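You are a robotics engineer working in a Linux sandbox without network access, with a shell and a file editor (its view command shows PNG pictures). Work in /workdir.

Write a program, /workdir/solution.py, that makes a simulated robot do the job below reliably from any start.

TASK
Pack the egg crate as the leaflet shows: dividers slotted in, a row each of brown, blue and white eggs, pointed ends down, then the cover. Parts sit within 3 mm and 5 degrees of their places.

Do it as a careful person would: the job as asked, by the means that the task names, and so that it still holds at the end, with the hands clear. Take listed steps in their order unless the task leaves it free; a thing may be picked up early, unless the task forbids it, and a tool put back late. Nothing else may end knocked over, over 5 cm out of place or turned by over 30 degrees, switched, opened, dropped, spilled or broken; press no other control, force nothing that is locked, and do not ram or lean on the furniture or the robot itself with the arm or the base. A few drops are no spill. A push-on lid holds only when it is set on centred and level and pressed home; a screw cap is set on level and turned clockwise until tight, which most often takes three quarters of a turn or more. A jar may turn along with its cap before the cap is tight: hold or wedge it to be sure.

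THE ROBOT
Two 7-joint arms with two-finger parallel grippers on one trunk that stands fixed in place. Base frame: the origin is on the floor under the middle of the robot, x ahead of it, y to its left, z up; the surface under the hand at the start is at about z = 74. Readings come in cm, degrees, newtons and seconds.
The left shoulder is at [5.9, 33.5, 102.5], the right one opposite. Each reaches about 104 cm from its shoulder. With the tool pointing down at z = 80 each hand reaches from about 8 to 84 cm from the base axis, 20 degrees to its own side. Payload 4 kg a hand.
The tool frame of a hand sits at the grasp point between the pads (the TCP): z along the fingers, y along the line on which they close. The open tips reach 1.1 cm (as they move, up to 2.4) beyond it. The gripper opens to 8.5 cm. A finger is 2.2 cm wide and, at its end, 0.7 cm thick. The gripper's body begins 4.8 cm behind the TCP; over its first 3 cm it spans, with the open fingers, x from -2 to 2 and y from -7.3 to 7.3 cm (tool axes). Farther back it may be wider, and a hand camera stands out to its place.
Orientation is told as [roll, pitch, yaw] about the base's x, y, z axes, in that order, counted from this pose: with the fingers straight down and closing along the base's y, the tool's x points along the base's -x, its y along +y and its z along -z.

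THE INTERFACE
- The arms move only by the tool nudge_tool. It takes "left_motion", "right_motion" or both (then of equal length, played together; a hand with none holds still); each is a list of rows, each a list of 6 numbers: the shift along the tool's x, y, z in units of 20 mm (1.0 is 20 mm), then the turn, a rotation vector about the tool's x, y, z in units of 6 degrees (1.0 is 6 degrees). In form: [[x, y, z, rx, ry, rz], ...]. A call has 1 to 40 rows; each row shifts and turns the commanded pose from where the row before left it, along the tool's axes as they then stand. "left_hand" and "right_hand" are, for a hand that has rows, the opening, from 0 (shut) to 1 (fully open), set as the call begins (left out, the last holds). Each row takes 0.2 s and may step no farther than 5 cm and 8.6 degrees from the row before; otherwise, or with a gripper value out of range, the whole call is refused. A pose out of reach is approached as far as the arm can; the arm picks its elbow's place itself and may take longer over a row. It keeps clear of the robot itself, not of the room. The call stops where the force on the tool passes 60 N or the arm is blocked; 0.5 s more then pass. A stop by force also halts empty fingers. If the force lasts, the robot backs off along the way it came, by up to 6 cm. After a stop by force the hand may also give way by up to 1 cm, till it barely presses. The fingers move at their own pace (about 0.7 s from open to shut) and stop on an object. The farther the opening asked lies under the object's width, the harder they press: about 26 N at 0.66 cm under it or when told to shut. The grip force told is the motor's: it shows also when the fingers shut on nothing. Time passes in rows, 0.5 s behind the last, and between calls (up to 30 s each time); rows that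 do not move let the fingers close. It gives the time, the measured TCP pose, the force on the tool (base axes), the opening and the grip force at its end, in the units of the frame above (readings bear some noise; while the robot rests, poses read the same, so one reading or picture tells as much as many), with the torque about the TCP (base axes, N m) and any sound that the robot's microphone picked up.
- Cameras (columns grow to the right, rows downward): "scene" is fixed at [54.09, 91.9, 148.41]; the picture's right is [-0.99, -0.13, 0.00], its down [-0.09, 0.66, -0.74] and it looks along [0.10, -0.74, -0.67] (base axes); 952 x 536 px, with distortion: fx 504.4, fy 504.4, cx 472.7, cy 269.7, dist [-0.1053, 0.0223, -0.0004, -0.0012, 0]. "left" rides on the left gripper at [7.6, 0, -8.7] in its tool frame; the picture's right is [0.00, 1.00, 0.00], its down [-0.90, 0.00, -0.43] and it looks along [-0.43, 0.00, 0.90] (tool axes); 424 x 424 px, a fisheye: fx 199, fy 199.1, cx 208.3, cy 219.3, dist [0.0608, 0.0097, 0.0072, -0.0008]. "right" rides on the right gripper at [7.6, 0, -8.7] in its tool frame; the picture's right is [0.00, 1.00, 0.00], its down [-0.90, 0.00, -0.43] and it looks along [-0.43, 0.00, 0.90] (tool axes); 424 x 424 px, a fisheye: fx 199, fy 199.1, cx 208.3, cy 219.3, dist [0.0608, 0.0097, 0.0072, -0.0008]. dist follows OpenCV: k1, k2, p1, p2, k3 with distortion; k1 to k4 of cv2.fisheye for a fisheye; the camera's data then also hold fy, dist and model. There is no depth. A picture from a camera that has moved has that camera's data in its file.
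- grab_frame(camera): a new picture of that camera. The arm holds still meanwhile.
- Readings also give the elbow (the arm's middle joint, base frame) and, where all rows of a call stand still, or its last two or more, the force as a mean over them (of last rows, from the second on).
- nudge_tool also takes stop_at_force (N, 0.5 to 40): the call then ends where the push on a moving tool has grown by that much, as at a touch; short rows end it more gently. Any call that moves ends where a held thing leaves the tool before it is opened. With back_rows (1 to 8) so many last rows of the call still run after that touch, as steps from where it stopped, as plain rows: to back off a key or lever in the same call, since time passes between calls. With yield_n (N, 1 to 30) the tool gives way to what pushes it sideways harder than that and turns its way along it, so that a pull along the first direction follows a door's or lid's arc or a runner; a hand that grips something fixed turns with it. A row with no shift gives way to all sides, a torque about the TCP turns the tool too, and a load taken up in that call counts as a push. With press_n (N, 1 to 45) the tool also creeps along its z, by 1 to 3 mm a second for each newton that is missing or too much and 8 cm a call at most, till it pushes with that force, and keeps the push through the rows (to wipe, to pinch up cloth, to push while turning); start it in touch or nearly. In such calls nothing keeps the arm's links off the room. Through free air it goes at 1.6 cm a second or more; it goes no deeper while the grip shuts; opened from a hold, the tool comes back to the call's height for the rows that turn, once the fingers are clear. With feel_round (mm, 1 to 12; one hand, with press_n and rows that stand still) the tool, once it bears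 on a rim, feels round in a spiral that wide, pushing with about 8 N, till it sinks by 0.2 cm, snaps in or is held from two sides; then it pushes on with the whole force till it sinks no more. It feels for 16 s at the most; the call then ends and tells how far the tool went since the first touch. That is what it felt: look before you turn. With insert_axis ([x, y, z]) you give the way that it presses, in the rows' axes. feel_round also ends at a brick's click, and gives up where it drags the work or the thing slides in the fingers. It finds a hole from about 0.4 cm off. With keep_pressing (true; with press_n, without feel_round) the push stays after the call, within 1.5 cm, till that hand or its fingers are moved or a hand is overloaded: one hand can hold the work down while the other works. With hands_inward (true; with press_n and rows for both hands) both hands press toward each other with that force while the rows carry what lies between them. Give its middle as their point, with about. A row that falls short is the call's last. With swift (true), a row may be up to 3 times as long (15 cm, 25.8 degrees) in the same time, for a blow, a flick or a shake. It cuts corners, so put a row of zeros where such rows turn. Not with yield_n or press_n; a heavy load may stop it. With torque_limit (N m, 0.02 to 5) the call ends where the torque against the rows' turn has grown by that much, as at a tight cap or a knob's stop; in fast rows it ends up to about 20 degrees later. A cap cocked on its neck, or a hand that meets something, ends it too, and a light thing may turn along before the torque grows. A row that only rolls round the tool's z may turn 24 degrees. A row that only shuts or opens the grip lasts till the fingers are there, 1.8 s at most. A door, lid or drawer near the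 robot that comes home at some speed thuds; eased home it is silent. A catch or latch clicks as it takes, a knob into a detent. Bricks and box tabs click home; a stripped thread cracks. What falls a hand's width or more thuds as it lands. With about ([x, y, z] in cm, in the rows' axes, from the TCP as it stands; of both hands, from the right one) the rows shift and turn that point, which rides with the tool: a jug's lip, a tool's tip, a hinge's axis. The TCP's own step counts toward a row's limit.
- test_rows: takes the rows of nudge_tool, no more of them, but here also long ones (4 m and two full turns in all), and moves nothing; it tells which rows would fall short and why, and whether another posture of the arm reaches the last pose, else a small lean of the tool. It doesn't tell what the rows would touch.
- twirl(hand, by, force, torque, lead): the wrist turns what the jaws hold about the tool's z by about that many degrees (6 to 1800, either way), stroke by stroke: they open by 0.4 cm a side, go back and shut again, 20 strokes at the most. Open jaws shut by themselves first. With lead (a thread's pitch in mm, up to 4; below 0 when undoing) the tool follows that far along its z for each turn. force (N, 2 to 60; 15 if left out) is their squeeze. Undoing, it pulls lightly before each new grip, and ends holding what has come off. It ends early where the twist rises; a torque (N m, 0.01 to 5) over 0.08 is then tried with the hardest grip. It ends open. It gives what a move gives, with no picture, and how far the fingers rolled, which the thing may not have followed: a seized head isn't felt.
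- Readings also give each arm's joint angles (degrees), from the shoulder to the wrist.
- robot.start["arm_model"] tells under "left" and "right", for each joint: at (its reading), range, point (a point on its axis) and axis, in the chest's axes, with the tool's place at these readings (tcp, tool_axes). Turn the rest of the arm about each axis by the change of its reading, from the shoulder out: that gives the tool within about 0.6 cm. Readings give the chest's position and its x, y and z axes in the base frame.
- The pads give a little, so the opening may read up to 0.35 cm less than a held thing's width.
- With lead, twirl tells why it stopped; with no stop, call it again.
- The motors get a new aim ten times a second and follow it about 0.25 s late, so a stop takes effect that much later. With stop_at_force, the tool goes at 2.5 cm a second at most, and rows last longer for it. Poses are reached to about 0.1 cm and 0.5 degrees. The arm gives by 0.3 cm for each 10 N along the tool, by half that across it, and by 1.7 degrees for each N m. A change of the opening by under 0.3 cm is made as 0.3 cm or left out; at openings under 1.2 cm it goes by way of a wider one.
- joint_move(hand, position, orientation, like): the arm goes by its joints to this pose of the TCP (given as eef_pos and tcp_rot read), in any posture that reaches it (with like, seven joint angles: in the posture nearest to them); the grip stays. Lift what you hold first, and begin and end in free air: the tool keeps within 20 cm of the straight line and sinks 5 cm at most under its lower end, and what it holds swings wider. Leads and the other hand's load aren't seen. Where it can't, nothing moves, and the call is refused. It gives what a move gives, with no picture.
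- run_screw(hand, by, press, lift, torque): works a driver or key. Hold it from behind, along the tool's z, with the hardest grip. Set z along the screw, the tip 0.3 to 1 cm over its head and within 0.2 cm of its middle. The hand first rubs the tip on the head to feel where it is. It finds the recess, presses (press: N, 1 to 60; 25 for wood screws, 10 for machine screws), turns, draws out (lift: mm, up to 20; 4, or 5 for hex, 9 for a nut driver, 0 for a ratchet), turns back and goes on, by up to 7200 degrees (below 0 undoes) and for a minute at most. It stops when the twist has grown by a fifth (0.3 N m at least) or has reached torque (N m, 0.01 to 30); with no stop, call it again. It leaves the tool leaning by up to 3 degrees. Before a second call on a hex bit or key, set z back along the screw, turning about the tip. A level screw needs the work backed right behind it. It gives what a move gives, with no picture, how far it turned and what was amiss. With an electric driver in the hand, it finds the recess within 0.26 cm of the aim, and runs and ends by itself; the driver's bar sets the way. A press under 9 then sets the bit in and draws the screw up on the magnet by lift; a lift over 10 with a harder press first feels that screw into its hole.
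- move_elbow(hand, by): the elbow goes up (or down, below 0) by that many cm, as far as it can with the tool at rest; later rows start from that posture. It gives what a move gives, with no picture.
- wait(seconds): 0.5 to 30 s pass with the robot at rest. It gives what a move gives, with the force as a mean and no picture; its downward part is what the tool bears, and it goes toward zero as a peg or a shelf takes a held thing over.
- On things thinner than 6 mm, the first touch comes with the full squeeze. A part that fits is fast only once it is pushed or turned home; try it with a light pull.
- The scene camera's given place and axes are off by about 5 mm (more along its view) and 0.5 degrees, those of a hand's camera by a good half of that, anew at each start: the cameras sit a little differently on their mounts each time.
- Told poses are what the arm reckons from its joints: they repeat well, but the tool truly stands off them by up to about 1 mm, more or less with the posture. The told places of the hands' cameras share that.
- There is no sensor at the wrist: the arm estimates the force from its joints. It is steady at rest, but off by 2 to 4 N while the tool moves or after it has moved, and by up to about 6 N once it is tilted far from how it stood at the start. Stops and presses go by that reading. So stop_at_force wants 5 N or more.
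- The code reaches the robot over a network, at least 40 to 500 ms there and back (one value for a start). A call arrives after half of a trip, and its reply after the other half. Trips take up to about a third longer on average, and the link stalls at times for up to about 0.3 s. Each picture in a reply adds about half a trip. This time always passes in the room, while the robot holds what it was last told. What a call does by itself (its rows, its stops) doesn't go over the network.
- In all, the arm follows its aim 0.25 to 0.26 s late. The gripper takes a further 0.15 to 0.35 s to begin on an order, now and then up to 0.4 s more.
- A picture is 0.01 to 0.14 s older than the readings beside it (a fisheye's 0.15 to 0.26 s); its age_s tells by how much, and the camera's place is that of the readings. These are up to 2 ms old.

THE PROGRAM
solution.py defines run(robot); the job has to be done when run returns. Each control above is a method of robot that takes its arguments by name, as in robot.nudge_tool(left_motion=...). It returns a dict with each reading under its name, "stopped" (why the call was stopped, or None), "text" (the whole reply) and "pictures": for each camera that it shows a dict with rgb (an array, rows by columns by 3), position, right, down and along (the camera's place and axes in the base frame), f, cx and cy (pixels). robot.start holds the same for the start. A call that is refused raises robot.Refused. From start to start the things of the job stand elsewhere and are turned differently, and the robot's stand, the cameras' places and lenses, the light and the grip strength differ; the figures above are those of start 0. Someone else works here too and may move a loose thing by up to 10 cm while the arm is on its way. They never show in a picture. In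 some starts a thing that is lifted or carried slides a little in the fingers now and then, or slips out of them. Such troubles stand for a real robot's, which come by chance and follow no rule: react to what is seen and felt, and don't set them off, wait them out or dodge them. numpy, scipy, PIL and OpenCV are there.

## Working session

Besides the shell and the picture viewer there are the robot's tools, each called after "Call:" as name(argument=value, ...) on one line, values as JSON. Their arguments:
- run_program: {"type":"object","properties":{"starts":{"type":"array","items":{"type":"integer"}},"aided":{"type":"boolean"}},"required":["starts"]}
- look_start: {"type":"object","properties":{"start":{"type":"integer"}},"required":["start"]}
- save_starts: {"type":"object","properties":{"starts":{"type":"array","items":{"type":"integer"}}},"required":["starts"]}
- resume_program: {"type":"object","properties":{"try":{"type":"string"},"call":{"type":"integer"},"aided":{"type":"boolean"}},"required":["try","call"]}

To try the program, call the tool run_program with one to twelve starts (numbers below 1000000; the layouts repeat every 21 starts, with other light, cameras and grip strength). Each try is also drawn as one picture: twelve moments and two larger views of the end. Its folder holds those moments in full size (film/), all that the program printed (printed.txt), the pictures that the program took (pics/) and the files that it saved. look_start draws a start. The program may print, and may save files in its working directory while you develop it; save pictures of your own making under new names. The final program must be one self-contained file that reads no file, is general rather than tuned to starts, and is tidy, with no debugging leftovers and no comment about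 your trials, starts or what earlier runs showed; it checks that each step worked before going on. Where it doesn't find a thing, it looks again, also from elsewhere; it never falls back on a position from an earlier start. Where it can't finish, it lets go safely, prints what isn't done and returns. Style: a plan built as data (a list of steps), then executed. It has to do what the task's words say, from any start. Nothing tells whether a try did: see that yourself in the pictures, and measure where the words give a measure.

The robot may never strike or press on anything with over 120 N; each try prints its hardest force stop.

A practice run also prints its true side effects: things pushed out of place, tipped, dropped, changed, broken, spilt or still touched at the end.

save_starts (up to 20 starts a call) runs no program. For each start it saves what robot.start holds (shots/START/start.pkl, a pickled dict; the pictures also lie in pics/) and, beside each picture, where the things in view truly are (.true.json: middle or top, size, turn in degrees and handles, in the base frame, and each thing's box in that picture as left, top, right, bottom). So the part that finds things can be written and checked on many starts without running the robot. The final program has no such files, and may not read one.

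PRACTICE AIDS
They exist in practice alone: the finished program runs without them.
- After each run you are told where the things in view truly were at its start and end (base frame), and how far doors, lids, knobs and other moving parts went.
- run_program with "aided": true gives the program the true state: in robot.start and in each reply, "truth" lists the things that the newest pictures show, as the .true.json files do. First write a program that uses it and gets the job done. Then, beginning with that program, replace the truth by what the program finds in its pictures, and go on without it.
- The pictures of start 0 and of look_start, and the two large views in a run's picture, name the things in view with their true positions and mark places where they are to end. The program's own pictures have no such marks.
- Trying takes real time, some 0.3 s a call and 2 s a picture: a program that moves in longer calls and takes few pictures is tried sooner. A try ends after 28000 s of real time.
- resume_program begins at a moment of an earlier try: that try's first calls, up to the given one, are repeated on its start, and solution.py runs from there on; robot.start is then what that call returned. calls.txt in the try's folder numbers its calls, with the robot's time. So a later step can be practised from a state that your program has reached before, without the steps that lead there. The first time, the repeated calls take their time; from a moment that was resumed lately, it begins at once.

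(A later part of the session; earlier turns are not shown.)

```bash
cd /workdir; ls -la dev runs | head -100; cat dev/p1_vision.py
```

```text
dev:
total 196
drwxr-xr-x 2 agent agent  4096 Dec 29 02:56 .
drwxr-xr-x 7 agent agent  4096 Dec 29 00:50 ..
-rw-r--r-- 1 agent agent  1670 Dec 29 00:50 base.py
-rw-r--r-- 1 agent agent   351 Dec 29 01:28 build.py
-rw-r--r-- 1 agent agent  1589 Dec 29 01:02 cal1.py
-rw-r--r-- 1 agent agent  1944 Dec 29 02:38 debug.py
-rw-r--r-- 1 agent agent  2922 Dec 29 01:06 dims.py
-rw-r--r-- 1 agent agent  1703 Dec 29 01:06 dims2.py
-rw-r--r-- 1 agent agent  2119 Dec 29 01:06 dims3.py
-rw-r--r-- 1 agent agent  1185 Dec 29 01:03 g1.py
-rw-r--r-- 1 agent agent  2550 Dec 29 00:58 geo.py
-rw-r--r-- 1 agent agent   321 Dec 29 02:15 h_slide.py
-rw-r--r-- 1 agent agent   301 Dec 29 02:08 mk.py
-rw-r--r-- 1 agent agent  5219 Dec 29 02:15 mock.py
-rw-r--r-- 1 agent agent   697 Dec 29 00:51 mont.py
-rw-r--r-- 1 agent agent  1709 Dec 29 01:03 orth.py
-rw-r--r-- 1 agent agent  2007 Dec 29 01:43 ov.py
-rw-r--r-- 1 agent agent 30193 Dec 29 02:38 p1_vision.py
-rw-r--r-- 1 agent agent  4181 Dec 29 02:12 p2_arm.py
-rw-r--r-- 1 agent agent 23083 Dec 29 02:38 p3_job.py
-rw-r--r-- 1 agent agent  2398 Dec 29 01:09 pal.py
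-rw-r--r-- 1 agent agent   149 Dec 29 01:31 replay.py
-rw-r--r-- 1 agent agent  1169 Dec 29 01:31 rp.py
-rw-r--r-- 1 agent agent   891 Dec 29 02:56 sum.py
-rw-r--r-- 1 agent agent   352 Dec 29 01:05 t1.py
-rw-r--r-- 1 agent agent  1245 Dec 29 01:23 t2.py
-rw-r--r-- 1 agent agent  1430 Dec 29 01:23 t3.py
-rw-r--r-- 1 agent agent  1557 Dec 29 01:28 t4.py
-rw-r--r-- 1 agent agent   641 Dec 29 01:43 t5.py
-rw-r--r-- 1 agent agent  1891 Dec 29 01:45 t6.py
-rw-r--r-- 1 agent agent   853 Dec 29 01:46 t7.py
-rw-r--r-- 1 agent agent   523 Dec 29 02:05 t8.py
-rw-r--r-- 1 agent agent   527 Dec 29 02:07 t9.py
-rw-r--r-- 1 agent agent  1099 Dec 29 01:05 util.py
-rw-r--r-- 1 agent agent   997 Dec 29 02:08 x_steps.py

runs:
total 168
drwxr-xr-x 42 agent agent 4096 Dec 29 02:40 .
drwxr-xr-x  7 agent agent 4096 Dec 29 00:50 ..
drwxr-xr-x  4 agent agent 4096 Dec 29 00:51 003_start0
drwxr-xr-x  4 agent agent 4096 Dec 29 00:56 004_start0
drwxr-xr-x  4 agent agent 4096 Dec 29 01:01 005_start0
drwxr-xr-x  4 agent agent 4096 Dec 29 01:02 005_start11
drwxr-xr-x  4 agent agent 4096 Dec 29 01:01 005_start14
drwxr-xr-x  4 agent agent 4096 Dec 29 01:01 005_start16
drwxr-xr-x  4 agent agent 4096 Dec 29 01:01 005_start23
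drwxr-xr-x  4 agent agent 4096 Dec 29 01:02 005_start3
drwxr-xr-x  4 agent agent 4096 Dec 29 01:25 006_start0
drwxr-xr-x  4 agent agent 4096 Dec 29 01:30 007_start0
drwxr-xr-x  4 agent agent 4096 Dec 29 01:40 008_start0
drwxr-xr-x  4 agent agent 4096 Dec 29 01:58 009_start1
drwxr-xr-x  4 agent agent 4096 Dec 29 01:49 009_start11
drwxr-xr-x  4 agent agent 4096 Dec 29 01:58 009_start14
drwxr-xr-x  4 agent agent 4096 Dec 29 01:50 009_start16
drwxr-xr-x  4 agent agent 4096 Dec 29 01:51 009_start2
drwxr-xr-x  4 agent agent 4096 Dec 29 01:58 009_start3
drwxr-xr-x  4 agent agent 4096 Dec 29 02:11 010_start1
drwxr-xr-x  4 agent agent 4096 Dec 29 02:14 011_start11
drwxr-xr-x  4 agent agent 4096 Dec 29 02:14 011_start16
drwxr-xr-x  4 agent agent 4096 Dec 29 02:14 011_start2
drwxr-xr-x  4 agent agent 4096 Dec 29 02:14 011_start4
drwxr-xr-x  4 agent agent 4096 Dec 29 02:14 011_start5
drwxr-xr-x  4 agent agent 4096 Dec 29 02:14 011_start6
drwxr-xr-x  4 agent agent 4096 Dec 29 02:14 011_start7
drwxr-xr-x  4 agent agent 4096 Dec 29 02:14 011_start8
drwxr-xr-x  4 agent agent 4096 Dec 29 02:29 012_start11
drwxr-xr-x  4 agent agent 4096 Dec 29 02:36 012_start16
drwxr-xr-x  4 agent agent 4096 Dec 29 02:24 012_start2
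drwxr-xr-x  4 agent agent 4096 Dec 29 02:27 012_start4
drwxr-xr-x  4 agent agent 4096 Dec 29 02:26 012_start5
drwxr-xr-x  4 agent agent 4096 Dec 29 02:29 012_start6
drwxr-xr-x  4 agent agent 4096 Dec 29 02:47 013_start11
drwxr-xr-x  4 agent agent 4096 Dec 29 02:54 013_start16
drwxr-xr-x  4 agent agent 4096 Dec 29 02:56 013_start2
drwxr-xr-x  4 agent agent 4096 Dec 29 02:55 013_start4
drwxr-xr-x  4 agent agent 4096 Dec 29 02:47 013_start5
drwxr-xr-x  4 agent agent 4096 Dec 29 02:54 013_start6
drwxr-xr-x  4 agent agent 4096 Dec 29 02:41 013_start7
drwxr-xr-x  4 agent agent 4096 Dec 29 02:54 013_start8
"""Pack the egg crate: long dividers, short dividers, three rows of eggs, cover.

Lengths are in cm and angles in degrees. Every part is described by a small
solid model, which is fitted to the pictures of the hand cameras.
"""
import functools
import itertools
from collections import namedtuple

import cv2
import numpy as np
from scipy.spatial.transform import Rotation

UP = np.array([0.0, 0.0, 1.0])
TABLE_Z = 74.0


# ----------------------------------------------------------------- geometry

def turn(vector):
    """Rotation matrix of a rotation vector given in degrees."""
    return Rotation.from_rotvec(np.radians(vector)).as_matrix()


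def turn_of(matrix):
    return np.degrees(Rotation.from_matrix(matrix).as_rotvec())


def unit(v):
    return v / (np.linalg.norm(v, axis=-1, keepdims=True) + 1e-12)


def wrap(angle, period=360.0):
    return (angle + period / 2) % period - period / 2


def heading(v):
    return np.degrees(np.arctan2(v[1], v[0]))


def angle_between(a, b):
    return np.degrees(np.arccos(np.clip(unit(a) @ unit(b), -1, 1)))


class Pose:
    """A place and an orientation; called with points, it carries them into its parent frame."""

    def __init__(self, p=(0, 0, 0), R=None):
        self.p = np.array(p, float)
        self.R = np.eye(3) if R is None else R

    def __call__(self, points):
        return np.asarray(points, float) @ self.R.T + self.p

    def __matmul__(self, other):
        R = self.R @ other.R
        return Pose(self(other.p), 1.5 * R - 0.5 * R @ R.T @ R)

    def inverse(self):
        return Pose(-self.R.T @ self.p, self.R.T)

    def shifted(self, by):
        return Pose(self.p + by, self.R)

    def stepped(self, step):
        """Shifted and turned along and about its own axes."""
        return self @ Pose(step[:3], turn(step[3:6]))

    @property
    def yaw(self):
        return heading(self.R[:, 0])

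    @property
    def tilt(self):
        return angle_between(self.R[:, 2], UP)


def flat_pose(p, yaw):
    return Pose(p, turn([0, 0, yaw]))


# ------------------------------------------------------------------- models

TABLE, PALE, PALE_SIDE, DARK, DARK_SIDE, RACK, RACK_SIDE, TRAY, TRAY_SIDE, \
    BOARD, BOARD_SIDE, HAND, HAND_SIDE, HOLE, BROWN, BLUE, WHITE, ANY_EGG = range(18)
EGG_COLOURS = {"brown": BROWN, "blue": BLUE, "white": WHITE}

# Usual colour of each surface once the table has been balanced to PALETTE[TABLE].
PALETTE = np.array([
    (102, 128, 106), (209, 185, 143), (107, 89, 61), (131, 95, 71), (67, 48, 35), (178, 149, 107),
    (84, 62, 35), (74, 58, 45), (50, 40, 30), (129, 104, 74), (75, 60, 38), (50, 50, 52),
    (40, 40, 42), (115, 92, 60), (160, 110, 73), (136, 169, 174), (209, 186, 176)], np.float32)


def tone(colour):
    """Hue and brightness of a colour, each in units of its usual spread on one surface."""
    r, g, b = np.moveaxis(np.log(np.maximum(colour, 0) + 6), -1, 0)
    return np.stack([(r - g) / 0.07, (b - g) / 0.08, g / 0.27], -1)


def colour_step(a, b):
    """The direction in colour that best tells b from a, whatever their shading."""
    spread = 0.06 * (np.outer(a, a) + np.outer(b, b)) + 200 * np.eye(3)
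    return unit(np.linalg.solve(spread, b - a))


STEPS = np.array([[colour_step(a, b) for b in PALETTE] for a in PALETTE])

PITCH = 5.6
FLOOR_Z = 1.6
RIM_Z = 3.4
HOLE_RADIUS = 1.48
DIVIDER_HEIGHT = 1.8
EGG_RADIUS, EGG_BLUNT, EGG_POINTED = 2.15, 2.5, 3.2
EGG_SEAT_Z = 3.8
TRAY_PITCH = 6.4
RACK_PITCH = 3.4
RACK_SEAT_Z = 1.7
LEDGE_Z = 2.4


def grid(pitch):
    return [((i - 1.5) * pitch, (j - 1) * pitch) for j in range(3) for i in range(4)]


def mirrored(boxes, axes):
    """Boxes (surface, x range, y range, z range) together with their mirror images."""
    for axis in axes:
        boxes = boxes + [b[:axis + 1] + ((-b[axis + 1][1], -b[axis + 1][0]),) + b[axis + 2:]
                         for b in boxes if b[axis + 1][0] != -b[axis + 1][1]]
    return boxes


def between_gaps(half_length, gaps, width):
    ends = [-half_length] + [g + s * width / 2 for g in gaps for s in (-1, 1)] + [half_length]
    return list(zip(ends[::2], ends[1::2]))


class Boxes:
    """A solid made of boxes, possibly with round holes in an upper face."""

    def __init__(self, boxes, holes=(), spacing=0.45):
        self.surface = np.array([b[0] for b in boxes])
        self.low, self.high = np.array([b[1:] for b in boxes], float).transpose(2, 0, 1)
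        self.holes = np.array(holes, float).reshape(-1, 3)
        self.bound = np.linalg.norm(np.maximum(-self.low, self.high), axis=1).max()
        points, tangents = [], []
        for low, high in zip(self.low, self.high):
            for axis, sides in itertools.product(range(3), itertools.product((0, 1), repeat=2)):
                count = max(1, int(round((high[axis] - low[axis]) / spacing)))
                share = np.insert(np.tile(sides, (count, 1)).astype(float), axis,
                                  (np.arange(count) + 0.5) / count, axis=1)
                points.append(low + share * (high - low))
                tangents.append(np.tile(np.eye(3)[axis], (count, 1)))
        points, tangents = np.vstack(points), np.vstack(tangents)
        around = np.array(list(itertools.product((-0.004, 0.004), repeat=3)))
        probes = (points[:, None] + around)[:, :, None]
        filled = ((probes > self.low) & (probes < self.high)).all(3).any(2).sum(1)
        self.points, self.tangents = points[filled == 2], tangents[filled == 2]

    def cast(self, origin, rays):
        """Distance and surface of the first hit of each ray."""
        inverse = 1 / np.where(abs(rays) < 1e-9, 1e-9, rays)[:, None]
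        origin = np.reshape(origin, (-1, 1, 3))
        a, b = (self.low - origin) * inverse, (self.high - origin) * inverse
        enter = np.minimum(a, b)
        near = enter.max(2)
        near[(near > np.maximum(a, b).min(2)) | (near < 0)] = np.inf
        index, box = np.arange(len(rays)), near.argmin(1)
        return near[index, box], self.surface[box] + (enter[index, box].argmax(1) != 2)

    def distance(self, points):
        beyond = np.maximum(self.low - points[:, None], points[:, None] - self.high)
        return (np.linalg.norm(np.maximum(beyond, 0), axis=2) + np.minimum(beyond.max(2), 0)).min(1)

    def outline(self, eye):
        """Edge points, their tangents and the surface inside each (-1: to be found by casting)."""
        a = np.linspace(0, 2 * np.pi, 20, endpoint=False)
        spokes = np.stack([np.cos(a), np.sin(a), 0 * a], 1)
        rims = (self.holes[:, None] + HOLE_RADIUS * spokes).reshape(-1, 3)
        along = np.tile(np.cross(UP, spokes), (len(self.holes), 1))
        return (np.vstack([self.points, rims]), np.vstack([self.tangents, along]),
                np.r_[np.full(len(self.points), -1), np.full(len(rims), HOLE)])


class Ovoid:
    """An egg with its widest ring at the origin and its blunt end up."""

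    def __init__(self, surface):
        self.surface, self.bound = surface, EGG_POINTED
        latitude, longitude = np.meshgrid(np.radians(np.arange(-87.5, 90, 5)),
                                          np.radians(np.arange(0, 360, 6)))
        ball = np.stack([np.cos(latitude) * np.cos(longitude), np.cos(latitude) * np.sin(longitude),
                         np.sin(latitude)], -1).reshape(-1, 3)
        radii = np.where(ball[:, 2:] > 0, self.radii(1), self.radii(-1))
        self.points, self.normals = ball * radii, unit(ball / radii)

    @staticmethod
    def radii(side):
        return np.array([EGG_RADIUS, EGG_RADIUS, EGG_BLUNT if side > 0 else EGG_POINTED])

    def cast(self, origin, rays):
        best = np.full(len(rays), np.inf)
        for side in (1, -1):
            o, d = origin / self.radii(side), rays / self.radii(side)
            a, b, c = (d * d).sum(-1), (o * d).sum(-1), (o * o).sum(-1) - 1
            near = (-b - np.sqrt(np.maximum(b * b - a * c, 0))) / a
            hit = (b * b > a * c) & (near > 0) & (side * (o[..., 2] + near * d[:, 2]) >= 0)
            best = np.where(hit, np.minimum(best, near), best)
        return best, np.full(len(rays), self.surface)

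    def distance(self, points):
        radii = np.where(points[:, 2:] > 0, self.radii(1), self.radii(-1))
        return (np.linalg.norm(points / radii, axis=1) - 1) * EGG_RADIUS

    def outline(self, eye):
        sight = unit(-eye)
        u = unit(np.cross(sight, [0.8, 0.6, 0.1]))
        a = np.linspace(0, 2 * np.pi, 64, endpoint=False)[:, None]
        spokes = np.cos(a) * u + np.sin(a) * np.cross(sight, u)
        rays = self.points - eye
        index = ((rays / (rays @ sight)[:, None]) @ spokes.T).argmax(0)
        tangents = unit(np.cross(self.normals[index], rays[index]))
        return self.points[index], tangents, np.full(len(index), self.surface)


def crate_shape(inner=(11.2, 8.4), slot=0.6, deep=0.52, wall=0.9, outer=(12.85, 10.05),
                ledge=LEDGE_Z, rim=RIM_Z):
    x, y = inner
    height = (FLOOR_Z, rim)
    boxes = [(PALE, (-outer[0], outer[0]), (-outer[1], outer[1]), (0, FLOOR_Z)),
             (PALE, (x + deep, x + wall), (-y - wall, y + wall), height),
             (PALE, (-x - deep, x + deep), (y + deep, y + wall), height),
             (PALE, (x + wall, outer[0]), (-outer[1], outer[1]), (FLOOR_Z, ledge)),
             (PALE, (-x - wall, x + wall), (y + wall, outer[1]), (FLOOR_Z, ledge))]
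    boxes += [(PALE, (x, x + deep), span, height)
              for span in between_gaps(y + deep, (-PITCH / 2, PITCH / 2), slot)[1:]]
    boxes += [(PALE, span, (y, y + deep), height)
              for span in between_gaps(x, (-PITCH, 0, PITCH), slot)[2:]]
    return Boxes(mirrored(boxes, (0, 1)), [xy + (FLOOR_Z,) for xy in grid(PITCH)])


def divider_shape(half_length, notches, side, notch=0.6, half=0.2):
    """A divider about its middle; side is +1 with the notches above and -1 with them below."""
    edge = side * DIVIDER_HEIGHT / 2
    boxes = [(DARK, (-half_length, half_length), (-half, half), tuple(sorted((0, -edge))))]
    boxes += [(DARK, span, (-half, half), tuple(sorted((0, edge))))
              for span in between_gaps(half_length, notches, notch)]
    return Boxes(boxes, spacing=0.3)


def rack_seats(count):
    return [(i - (count - 1) / 2) * RACK_PITCH for i in range(count)]


def rack_shape(count, post=(6.25, 7.5), margin=1.55, base=0.7, top=1.6, slot=0.66):
    half = rack_seats(count)[-1] + margin
    boxes = [(BOARD, (-post[1], post[1]), (-half, half), (0, base))]
    boxes += [(RACK, post, span, (base, top)) for span in between_gaps(half, rack_seats(count), slot)]
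    return Boxes(mirrored(boxes, (0,)))


def tray_shape(half=(12.8, 9.6), top=1.6):
    return Boxes([(TRAY, (-half[0], half[0]), (-half[1], half[1]), (0, top))], spacing=0.8)


def cover_shape(outer=(12.85, 10.05), wall=0.6, skirt=4.6, top=5.05, slat=(1.7, 3.9), edge=7.85,
                batten=(3.45, 5.0), batten_y=3.9, batten_z=5.85, bar=(5.55, 0.85), bar_z=(6.3, 7.5)):
< truncated lines 352-452 >
...pped[..., c]
        self.pads = Thing("pads", tool, shape=pad_shape(opening))
        self.hand = Thing("hand", tool, shape=hand_shape(opening))

    def set_error(self, error):
        picture = self.picture
        self.eye = self.told.stepped(error)
        self.focal = np.array([picture["f"], picture["fy"]]) * (1 + error[6] / 100)
        self.centre = np.array([picture["cx"], picture["cy"]]) + error[7:9]

    def stretch(self, angle):
        k, a = self.picture["dist"], angle * angle
        return 1 + a * (k[0] + a * (k[1] + a * (k[2] + a * k[3])))

    def project(self, points):
        q = (points - self.eye.p) @ self.eye.R
        radius = np.hypot(q[..., 0], q[..., 1]) + 1e-12
        angle = np.minimum(np.arctan2(radius, q[..., 2]), 1.6)
        return q[..., :2] * (angle * self.stretch(angle) / radius)[..., None] * self.focal + self.centre

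    def rays(self, pixels):
        q = (pixels - self.centre) / self.focal
        angle = radius = np.linalg.norm(q, axis=-1, keepdims=True)
        for _ in range(8):
            angle = radius / self.stretch(angle)
        return np.concatenate([unit(q) * np.sin(angle), np.cos(angle)], -1) @ self.eye.R.T

    def inside(self, pixels):
        size = np.array(self.image.shape[1::-1])
        return ((pixels > 4) & (pixels < size - 5)).all(-1) & (
            np.linalg.norm((pixels - self.centre) / self.focal, axis=-1) < 1.17)

    def colours(self, pixels):
        pixels = pixels.astype(np.float32)
        return cv2.remap(self.image, pixels[..., 0], pixels[..., 1], cv2.INTER_LINEAR,
                         borderMode=cv2.BORDER_REPLICATE)

    def likeness(self, points, surface):
        """How much the picture looks like a surface at rows of points, from 0 to 1."""
        pixels = self.project(points)
        choices = list(EGG_COLOURS.values()) if surface == ANY_EGG else [surface]
        apart = ((tone(self.colours(pixels))[..., None, :] - tone(PALETTE[choices])) ** 2).sum(-1)
        return np.where(self.inside(pixels), 1 / (1 + (apart.min(-1) / 4) ** 2), 0.3)

    def patch(self, group, scene):
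        """The tones of the picture where a group of things should be in sight."""
        pixels = np.stack(np.meshgrid(*(np.arange(0.0, n, 4) for n in self.image.shape[1::-1])), -1)
        pixels = pixels[self.inside(pixels)]
        rays = self.rays(pixels)
        depth = cast(group, self.eye.p, rays)[0]
        hit = np.flatnonzero(depth < np.inf)
        others = [t for t in scene if t not in group] + [self.hand]
        column, row = pixels[hit[depth[hit] < cast(others, self.eye.p, rays[hit])[0]]].astype(int).T
        return tone(self.image[row, column])

    def bare_share(self, group, scene):
        """The share of a group's area in the picture that shows the bare table instead."""
        apart = self.patch(group, scene)[:, :2] - tone(PALETTE[TABLE])[:2]
        return ((apart[:, 0] < 2.0) & (apart[:, 1] < 1.4)).mean() if len(apart) else 1.0

    def egg_colour(self, egg, scene):
        """The colour of an egg, or None if none is seen at its place."""
        tones = self.patch([egg], scene)
        if len(tones) < 6:
            return None
        apart = {name: np.linalg.norm((np.median(tones, axis=0) - tone(PALETTE[surface])) * (1, 1, 0.7))
                 for name, surface in EGG_COLOURS.items()}
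        name = min(apart, key=apart.get)
        return name if apart[name] < 2.3 else None

    def far_end(self, divider, offsets):
        """Points on top of a divider, given from its end that is ahead of the hand."""
        end = np.sign(divider.pose.R[:, 0] @ self.tool.R[:, 0])
        corner = divider.shape.high.max(0) * (1, 0, 1)
        return divider.pose((corner + offsets) * (end, end, 1))

    def overhang(self, divider, beyond):
        """How far ahead of its expected place the far end of a divider is seen against a surface."""
        tip = self.far_end(divider, [[0, 0, 0], [1, 0, 0]])
        start, end = self.project(tip)
        scale = np.linalg.norm(end - start)
        found, clear = self.find_edges(tip[:1], unit(end - start)[None], STEPS[DARK, [beyond]], 1.3 * scale)
        return (found[0] - start) @ (end - start) / scale ** 2 if clear[0] else np.inf

    def on_edge(self, divider):
        """Whether the far end of a divider shows as a thin line against the table."""
        points = self.far_end(divider, [[[x, y, 0] for x in (-0.6, -0.45, -0.3)] for y in (-0.7, 0, 0.7)])
        left, top, right = tone(self.colours(self.project(points)))[..., 0].mean(1)
        note("   on edge %.1f" % (top - max(left, right)))  # DEBUG
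        return top - max(left, right) > 2.5

    def edges(self, thing, scene, margin=1.8):
        """The clear edges of a thing: own points, directions across them and colour steps.

        An egg's outline has no colour step, as the shade round it varies too much.
        """
        points, tangents, within = thing.shape.outline(thing.pose.inverse()(self.eye.p))
        world = thing.pose(points)
        pixels = self.project(world)
        keep = self.inside(pixels)
        points, tangents, within, world, pixels = (
            a[keep] for a in (points, tangents, within, world, pixels))
        along = unit(self.project(world + 0.01 * tangents @ thing.pose.R.T) - pixels)
        across = along[:, ::-1] * (-1, 1)
        offsets = np.array([-margin, -0.25, 0.25, margin])[:, None, None]
        rays = self.rays(pixels + offsets * across).reshape(-1, 3)
        solids = [t for t in scene if t is not thing] + [thing] * isinstance(thing.shape, Boxes)
        solids += [self.hand] * (thing is not self.pads)
        depth, surface = (a.reshape(4, -1) for a in cast(solids, self.eye.p, rays))
        distance = np.linalg.norm(world - self.eye.p, axis=1)
        seen = depth[1:3].min(0) > distance - 0.25
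        if thing is not self.pads:
            seen &= ~np.isin(surface, (HAND, HAND_SIDE)).any(0)
        if isinstance(thing.shape, Ovoid):
            return points[seen], across[seen], np.zeros((seen.sum(), 3))
        seen &= (within >= 0) | (depth[1:3].min(0) < distance + 0.25)
        seen &= (surface[0] == surface[1]) & (surface[2] == surface[3])
        seen &= (within != HOLE) | ((surface == PALE).all(0) & (depth.min(0) > distance - 0.8))
        before, after = np.where(within >= 0, within, surface[1]), surface[2]
        seen &= (before != after) & (np.minimum(before, after) != HAND)
        return points[seen], across[seen], STEPS[before, after][seen]

    def find_edges(self, world, across, steps, reach):
        """Where each edge lies in the picture, looking reach pixels to either side."""
        pixels = self.project(world)
        if not len(pixels):
            return pixels, np.zeros(0, bool)
        offsets = np.arange(-reach - 1.5, reach + 1.6, 0.5)
        line = pixels[:, None] + offsets[:, None] * across[:, None]
        aside = 0.8 * (across[:, ::-1] * (1, -1))[:, None]
        colours = (self.colours(line - aside) + self.colours(line) + self.colours(line + aside)) / 3
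        change = (colours[:, 4:] - colours[:, :-4]) / 2
        slope = np.where(steps.any(1)[:, None], (change * steps[:, None]).sum(2),
                         0.6 * np.linalg.norm(change, axis=2))
        offsets = offsets[2:-2]
        peak = (slope[:, 1:-1] >= slope[:, :-2]) & (slope[:, 1:-1] >= slope[:, 2:])
        merit = peak * slope[:, 1:-1] / (1 + (offsets[1:-1] / reach) ** 2)
        index, k = np.arange(len(pixels)), merit.argmax(1) + 1
        a, b, c = (slope[index, k + d] for d in (-1, 0, 1))
        found = offsets[k] + 0.25 * np.clip((a - c) / np.minimum(a - 2 * b + c, -1e-6), -2, 2)
        return pixels + found[:, None] * across, merit.max(1) > 2.5


def solve(residuals, so_far, prior, scale):
    """A robust least-squares step for unknowns that have come so far and have a prior spread."""
    step, stiffness = np.zeros(len(so_far)), np.diag(1 / np.square(prior))
    start = residuals(step)
    slopes = np.stack([(residuals(0.01 * e) - start) / 0.01 for e in np.eye(len(step))], 1)
    for _ in range(10):
        weighted = slopes.T / (1 + ((start + slopes @ step) / scale) ** 2)
        step = -np.linalg.solve(weighted @ slopes + stiffness, weighted @ start + stiffness @ so_far)
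    return step, start + slopes @ step


class Fit:
    """How well a model agrees with the pictures: edges expected and the share of them found."""

    def __init__(self, expected, found):
        self.expected, self.share = expected, found / max(expected, 1)

    def good(self, share, expected=15):
        return self.share >= share and self.expected >= expected


ON_TABLE = (0, 1, 5)


def fit(group, views, scene, free=ON_TABLE, reaches=(6, 3, 2), spread=3.0, pivot=(0, 0, 0)):
    """Move the things of the group as one, in the first one's free axes, onto their edges."""
    spread, so_far = np.broadcast_to(spread, len(free)), np.zeros(len(free))
    scene = [t for t in scene if t not in group] + list(group)

    def motion(step):
        full = np.zeros(6)
        full[list(free)] = step
        frame = group[0].pose @ Pose(pivot)
        return frame.stepped(full) @ frame.inverse()

    for reach in reaches:
        matches, expected = [], 0
        for view, thing in itertools.product(views, group):
            points, across, steps = view.edges(thing, scene)
            found, clear = view.find_edges(thing.pose(points), across, steps, reach)
            matches.append((view, thing.pose(points)[clear], across[clear], found[clear]))
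            expected += len(points)

        def residuals(step):
            move = motion(step)
            return np.concatenate([((view.project(move(world)) - found) * across).sum(1)
                                   for view, world, across, found in matches])

        step, left = solve(residuals, so_far, spread, reach / 4)
        so_far += step
        move = motion(step)
        for thing in group:
            thing.pose = move @ thing.pose
    return Fit(expected, (abs(left) < views[0].camera.slack).sum())


def probes(group, view):
    """Points in sight on each upper surface of a group, and on the table round it."""
    cell, centre = 0.25, group[0].pose.p
    span = np.arange(-group[0].shape.bound - 4, group[0].shape.bound + 4, cell)
    points = np.stack(np.meshgrid(span, span, [20.0]), -1).reshape(-1, 3) + centre
    depth, surface = cast(group, points, np.tile(-UP, (len(points), 1)))
    points[:, 2] = np.maximum(points[:, 2] - depth, view.camera.table_z)
    if group[0].kind == "crate":
        holes = group[0].pose(group[0].shape.holes)
        near = np.linalg.norm(points[:, None] - holes, axis=2).min(1) < HOLE_RADIUS
        surface[near & (surface == PALE)] = HOLE
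    found = []
    for kind in np.unique(surface):
        mask = (surface == kind).reshape(len(span), -1).astype(np.uint8)
        inset = cv2.distanceTransform(mask, cv2.DIST_L2, 3).ravel() * cell
        index = np.flatnonzero((inset >= min(0.7, inset.max() * 0.6)) & (inset < 2.0))
        chosen = points[np.random.default_rng(0).permutation(index)[:150]]
        sight = chosen - view.eye.p
        clear = cast(group, view.eye.p, unit(sight))[0] > np.linalg.norm(sight, axis=1) - 0.3
        if clear.sum() > 5:
            found.append((kind, chosen[clear][:80]))
    return found


def search(group, view, radius, turns, any_egg=False, count=3):
    """The likeliest places of a group on the table, as scores and motions from where it is now."""
    cell, centre = 0.5, group[0].pose.p
    marks = probes(group, view)
    inner = int(radius / cell)
    rim = int(max(np.linalg.norm((p - centre)[:, :2], axis=1).max() for _, p in marks) / cell) + 2
    span = np.arange(-inner - rim, inner + rim + 1) * cell
    plane = np.stack(np.meshgrid(span, span, [0.0], indexing="ij"), -1)[:, :, 0] + centre * (1, 1, 0)
    scores = np.zeros((len(turns), 2 * inner + 1, 2 * inner + 1))
    for surface, points in marks:
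        surface = ANY_EGG if any_egg and surface in EGG_COLOURS.values() else surface
        heights = np.round(points[:, 2] * 2) / 2
        maps = {z: view.likeness(plane + z * UP, surface) for z in set(heights)}
        for score, angle in zip(scores, turns):
            cells = np.round((points - centre) @ turn(angle * UP).T / cell).astype(int) + rim
            for (i, j, _), z in zip(cells, heights):
                score += maps[z][i:i + len(score), j:j + len(score)] / (len(points) * len(marks))
    places = []
    for _ in range(count):
        k, i, j = np.unravel_index(scores.argmax(), scores.shape)
        shift = np.array([i - inner, j - inner, 0]) * cell
        places.append((scores[k, i, j], flat_pose(centre + shift, turns[k]) @ Pose(-centre)))
        scores[max(k - 2, 0):k + 3, max(i - 3, 0):i + 4, max(j - 3, 0):j + 4] = 0
    return places


def calibrate(camera, views, crate):
    """Learn a camera's errors and the table's height from views of the pads and the empty crate.

    The unknowns are the mount (6), the lens (3), the crate (4), the size of its holes, the
    pads (3) and the arm's own small error in each view (3 each).
    """
    prior = np.array([1, 1, 1, 2, 2, 2, 0.7, 4, 4, 3, 3, 0.1, 3, 0.2] + [0.03] * 3 * (1 + len(views)))
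    state, start = np.zeros(len(prior)), Pose([*crate.pose.p[:2], TABLE_Z], crate.pose.R)

    def apply(state):
        camera.error = state[:9]
        crate.pose = start.stepped(np.insert(state[9:13], 3, (0, 0)))
        for view in views:
            view.set_error(camera.error)
            view.pads.pose = view.tool @ Pose(state[14:17])

    def match(view, thing, reach):
        points, across, steps = view.edges(thing, [])
        found, clear = view.find_edges(thing.pose(points), across, steps, reach)
        spokes = np.zeros_like(points)
        if thing is crate:
            spokes = points[:, None] - crate.shape.holes
            spokes = spokes[np.arange(len(points)), np.linalg.norm(spokes, axis=2).argmin(1)]
            clear &= abs(np.linalg.norm(spokes, axis=1) - HOLE_RADIUS) < 1e-6
        return view, thing, points[clear], spokes[clear], across[clear], found[clear]

    def residuals(step):
        apply(state + step)
        swell, shifts = (state + step)[13], (state + step)[17:].reshape(-1, 3)
        misses = []
        for view, thing, points, spokes, across, found in matches:
            world = thing.pose(points + swell * spokes) + shifts[views.index(view)] * (thing is crate)
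            misses.append(((view.project(world) - found) * across).sum(1))
        return np.concatenate(misses)

    apply(state)
    for stage, reach in enumerate((8, 6, 4, 5, 3, 2, 2)):
        matches = [match(view, crate, reach) for view in views]
        matches += [match(view, view.pads, reach) for view in views if stage >= 3]
        state = state + solve(residuals, state, prior, reach / 5)[0]
        apply(state)
    camera.table_z, camera.slack = crate.pose.p[2], 0.9
```

```bash
cd /workdir; cat dev/p2_arm.py; cat dev/debug.py; cat dev/build.py dev/mk.py
```

```text
# --------------------------------------------------------------------- arms

FULL_OPENING = 8.5
ARM_LENGTH = 73.3
WRIST_TO_TCP = 31.0
STILL = [[0.0] * 6]


class Mishap(Exception):
    """Something went otherwise than planned; the step is taken up again from what can be seen."""


def leaning(azimuth, tilt):
    """Tool axes with the fingers leaning from straight down toward an azimuth, camera on top."""
    return turn([0, 0, azimuth]) @ turn([0, -tilt, 0]) @ np.diag([1.0, -1.0, -1.0])


def rows_between(start, goal, step):
    """Rows of nudge_tool that lead straight from one pose to another."""
    spin = turn_of(start.R.T @ goal.R)
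    count = int(max(np.linalg.norm(goal.p - start.p) / step, np.linalg.norm(spin) / 7.5)) + 1
    shift = (goal.p - start.p) / count
    return [[*(shift @ start.R @ turn(spin * i / count) / 2).tolist(), *(spin / count / 6).tolist()]
            for i in range(count)]


class Arm:
    """One arm with its hand camera. aim is the pose last ordered and pose the one measured."""

    def __init__(self, robot, side):
        self.robot, self.side, self.camera = robot, side, Camera()
        start = robot.start
        self.shoulder = np.add(start["chest position"],
                               np.dot(start["arm_model"][side]["point"][1], start["chest axes"]))
        self.read(start)
        self.aim = self.pose
        self.held = self.held_pose = None

    def read(self, reply):
        angles = Rotation.from_euler("xyz", reply[self.side + "_tcp_rot"], degrees=True)
        self.pose = Pose(reply[self.side + "_eef_pos"], angles.as_matrix() @ np.diag([-1.0, 1, -1]))
        self.opening = reply[self.side + "_opening"]
        self.squeeze = reply[self.side + "_gripper_force"]
        self.force = np.array(reply[self.side + "_ft_force"])

    def spare_reach(self, pose):
        return ARM_LENGTH - np.linalg.norm(pose([0, 0, -WRIST_TO_TCP]) - self.shoulder)

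    def is_at(self, goal, shift, angle):
        return (abs(goal.p - self.pose.p).max() <= shift
                and abs(turn_of(goal.R @ self.pose.R.T)).max() <= angle)

    def play(self, rows, opening=None, **options):
        """Run rows and tell whether they were stopped."""
        if opening is not None:
            options[self.side + "_hand"] = float(np.clip(opening / FULL_OPENING, 0, 1))
        for first in range(0, len(rows), 40):
            reply = self.robot.nudge_tool(**{self.side + "_motion": rows[first:first + 40]}, **options)
            self.read(reply)
            if reply["stopped"]:
                self.aim = self.pose
                return True
        return False

    def move(self, *goals, step=3.5, opening=None, **options):
        """Go through poses, come to rest and tell whether something stopped the way."""
        rows = []
        for goal in goals:
            swing = goal.yaw - self.aim.yaw
            if abs(swing) > 150 and abs(self.aim.yaw) < 170:
                midway = Pose((goal.p + self.aim.p) / 2, turn(swing / 2 * UP) @ self.aim.R)
                rows += rows_between(self.aim, midway, step)
                self.aim = midway
            rows += rows_between(self.aim, goal, step)
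            self.aim = goal
        return self.play(rows + 2 * STILL, opening, **options)

    def steer(self, *goals, exact=False, **options):
        """Go through free air, and correct the last pose by what is measured."""
        tolerance = (0.075, 0.32) if exact else (0.25, 0.8)
        for _ in range(3):
            if self.move(*goals, **options):
                raise Mishap("the %s arm was stopped on its way" % self.side)
            goals = goals[-1:]
            if self.is_at(goals[0], *tolerance):
                return
            self.aim = self.pose
        if not self.is_at(goals[0], 0.25, 0.8):
            raise Mishap("the %s arm does not get there" % self.side)

    def set_opening(self, opening):
        self.play(5 * STILL, opening)

    def look(self):
        picture = self.robot.grab_frame(camera=self.side)["pictures"][self.side]
        if self.held:
            self.held.pose = self.pose @ self.held_pose
        return View(picture, self.camera, self.pose, self.opening)


# DEBUG harness
import pickle, time, traceback, sys
np.set_printoptions(suppress=True, linewidth=220, precision=2)
Pose.__repr__ = lambda s: "<%.2f %.2f %.2f y%.1f t%.1f>" % (*s.p, s.yaw, s.tilt)
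_LOG = []
_OUT = [None]
def note(*a):
    print(*a, file=_OUT[0] or sys.stdout, flush=True)
class _Recorder:
    def __init__(s, robot):
        s._r = robot; s.start = robot.start; s.Refused = robot.Refused; s.calls = []; s.n = 0
    def __getattr__(s, name):
        f = getattr(s._r, name)
        def call(**k):
            r = f(**k); s.calls.append((name, k, r))
            if r.get("stopped"): note("   !! call %d t=%s stopped: %s" % (len(s.calls), r.get("t"), r["stopped"]))
            extra = [l for l in r.get("text", "").split("\n") if l and not l.startswith(("t:", "left_", "right_", "chest", "truth", "left joints", "right joints")) and name != "grab_frame"]
            if extra and not r.get("stopped"): note("   .. call %d" % len(s.calls), " | ".join(extra)[:300])
            if name == "grab_frame": note("  [picture %d %s call %d]" % (s.n, k["camera"], len(s.calls))); s.n += 1
            return r
        return call
_run = run
def run(robot):
    import builtins
    replay = getattr(robot, "is_replay", False) is True
    if not replay: _OUT[0] = open("notes.txt", "w")
    rec = _Recorder(robot)
    g = globals()
    g["print"] = lambda *a, **k: builtins.print(*a, **k) if "file" in k or replay else (builtins.print("PRINT", *a, file=_OUT[0], flush=True), "Not done" in str(a) and builtins.print(*a))
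    try:
        _run(rec)
    except Exception:
        note(traceback.format_exc()); builtins.print('CRASH', traceback.format_exc().splitlines()[-1])
    finally:
        if not replay:
            for c in rec.calls:
                for p in c[2].get("pictures", {}).values():
                    p["rgb"] = cv2.imencode(".png", p["rgb"])[1]
            pickle.dump((rec.start, rec.calls), open("calls.pkl", "wb"))
import sys,re
s=''.join(open('/workdir/dev/'+f).read() for f in('p1_vision.py','p2_arm.py','p3_job.py'))
if 'final' in sys.argv:
    s=''.join(l for l in s.splitlines(True) if '# DEBUG' not in l)
else: s+=open('/workdir/dev/debug.py').read()
open('/workdir/solution.py','w').write(s)
compile(s,'solution.py','exec');print(len(s.splitlines()),'lines')
"""build a test program: mk.py file (file defines run)"""
import sys
s=''.join(open('/workdir/dev/'+f).read() for f in('p1_vision.py','p2_arm.py','p3_job.py'))+'\n'+open(sys.argv[1]).read()+open('/workdir/dev/debug.py').read()
open('/workdir/solution.py','w').write(s);compile(s,'solution.py','exec')
```

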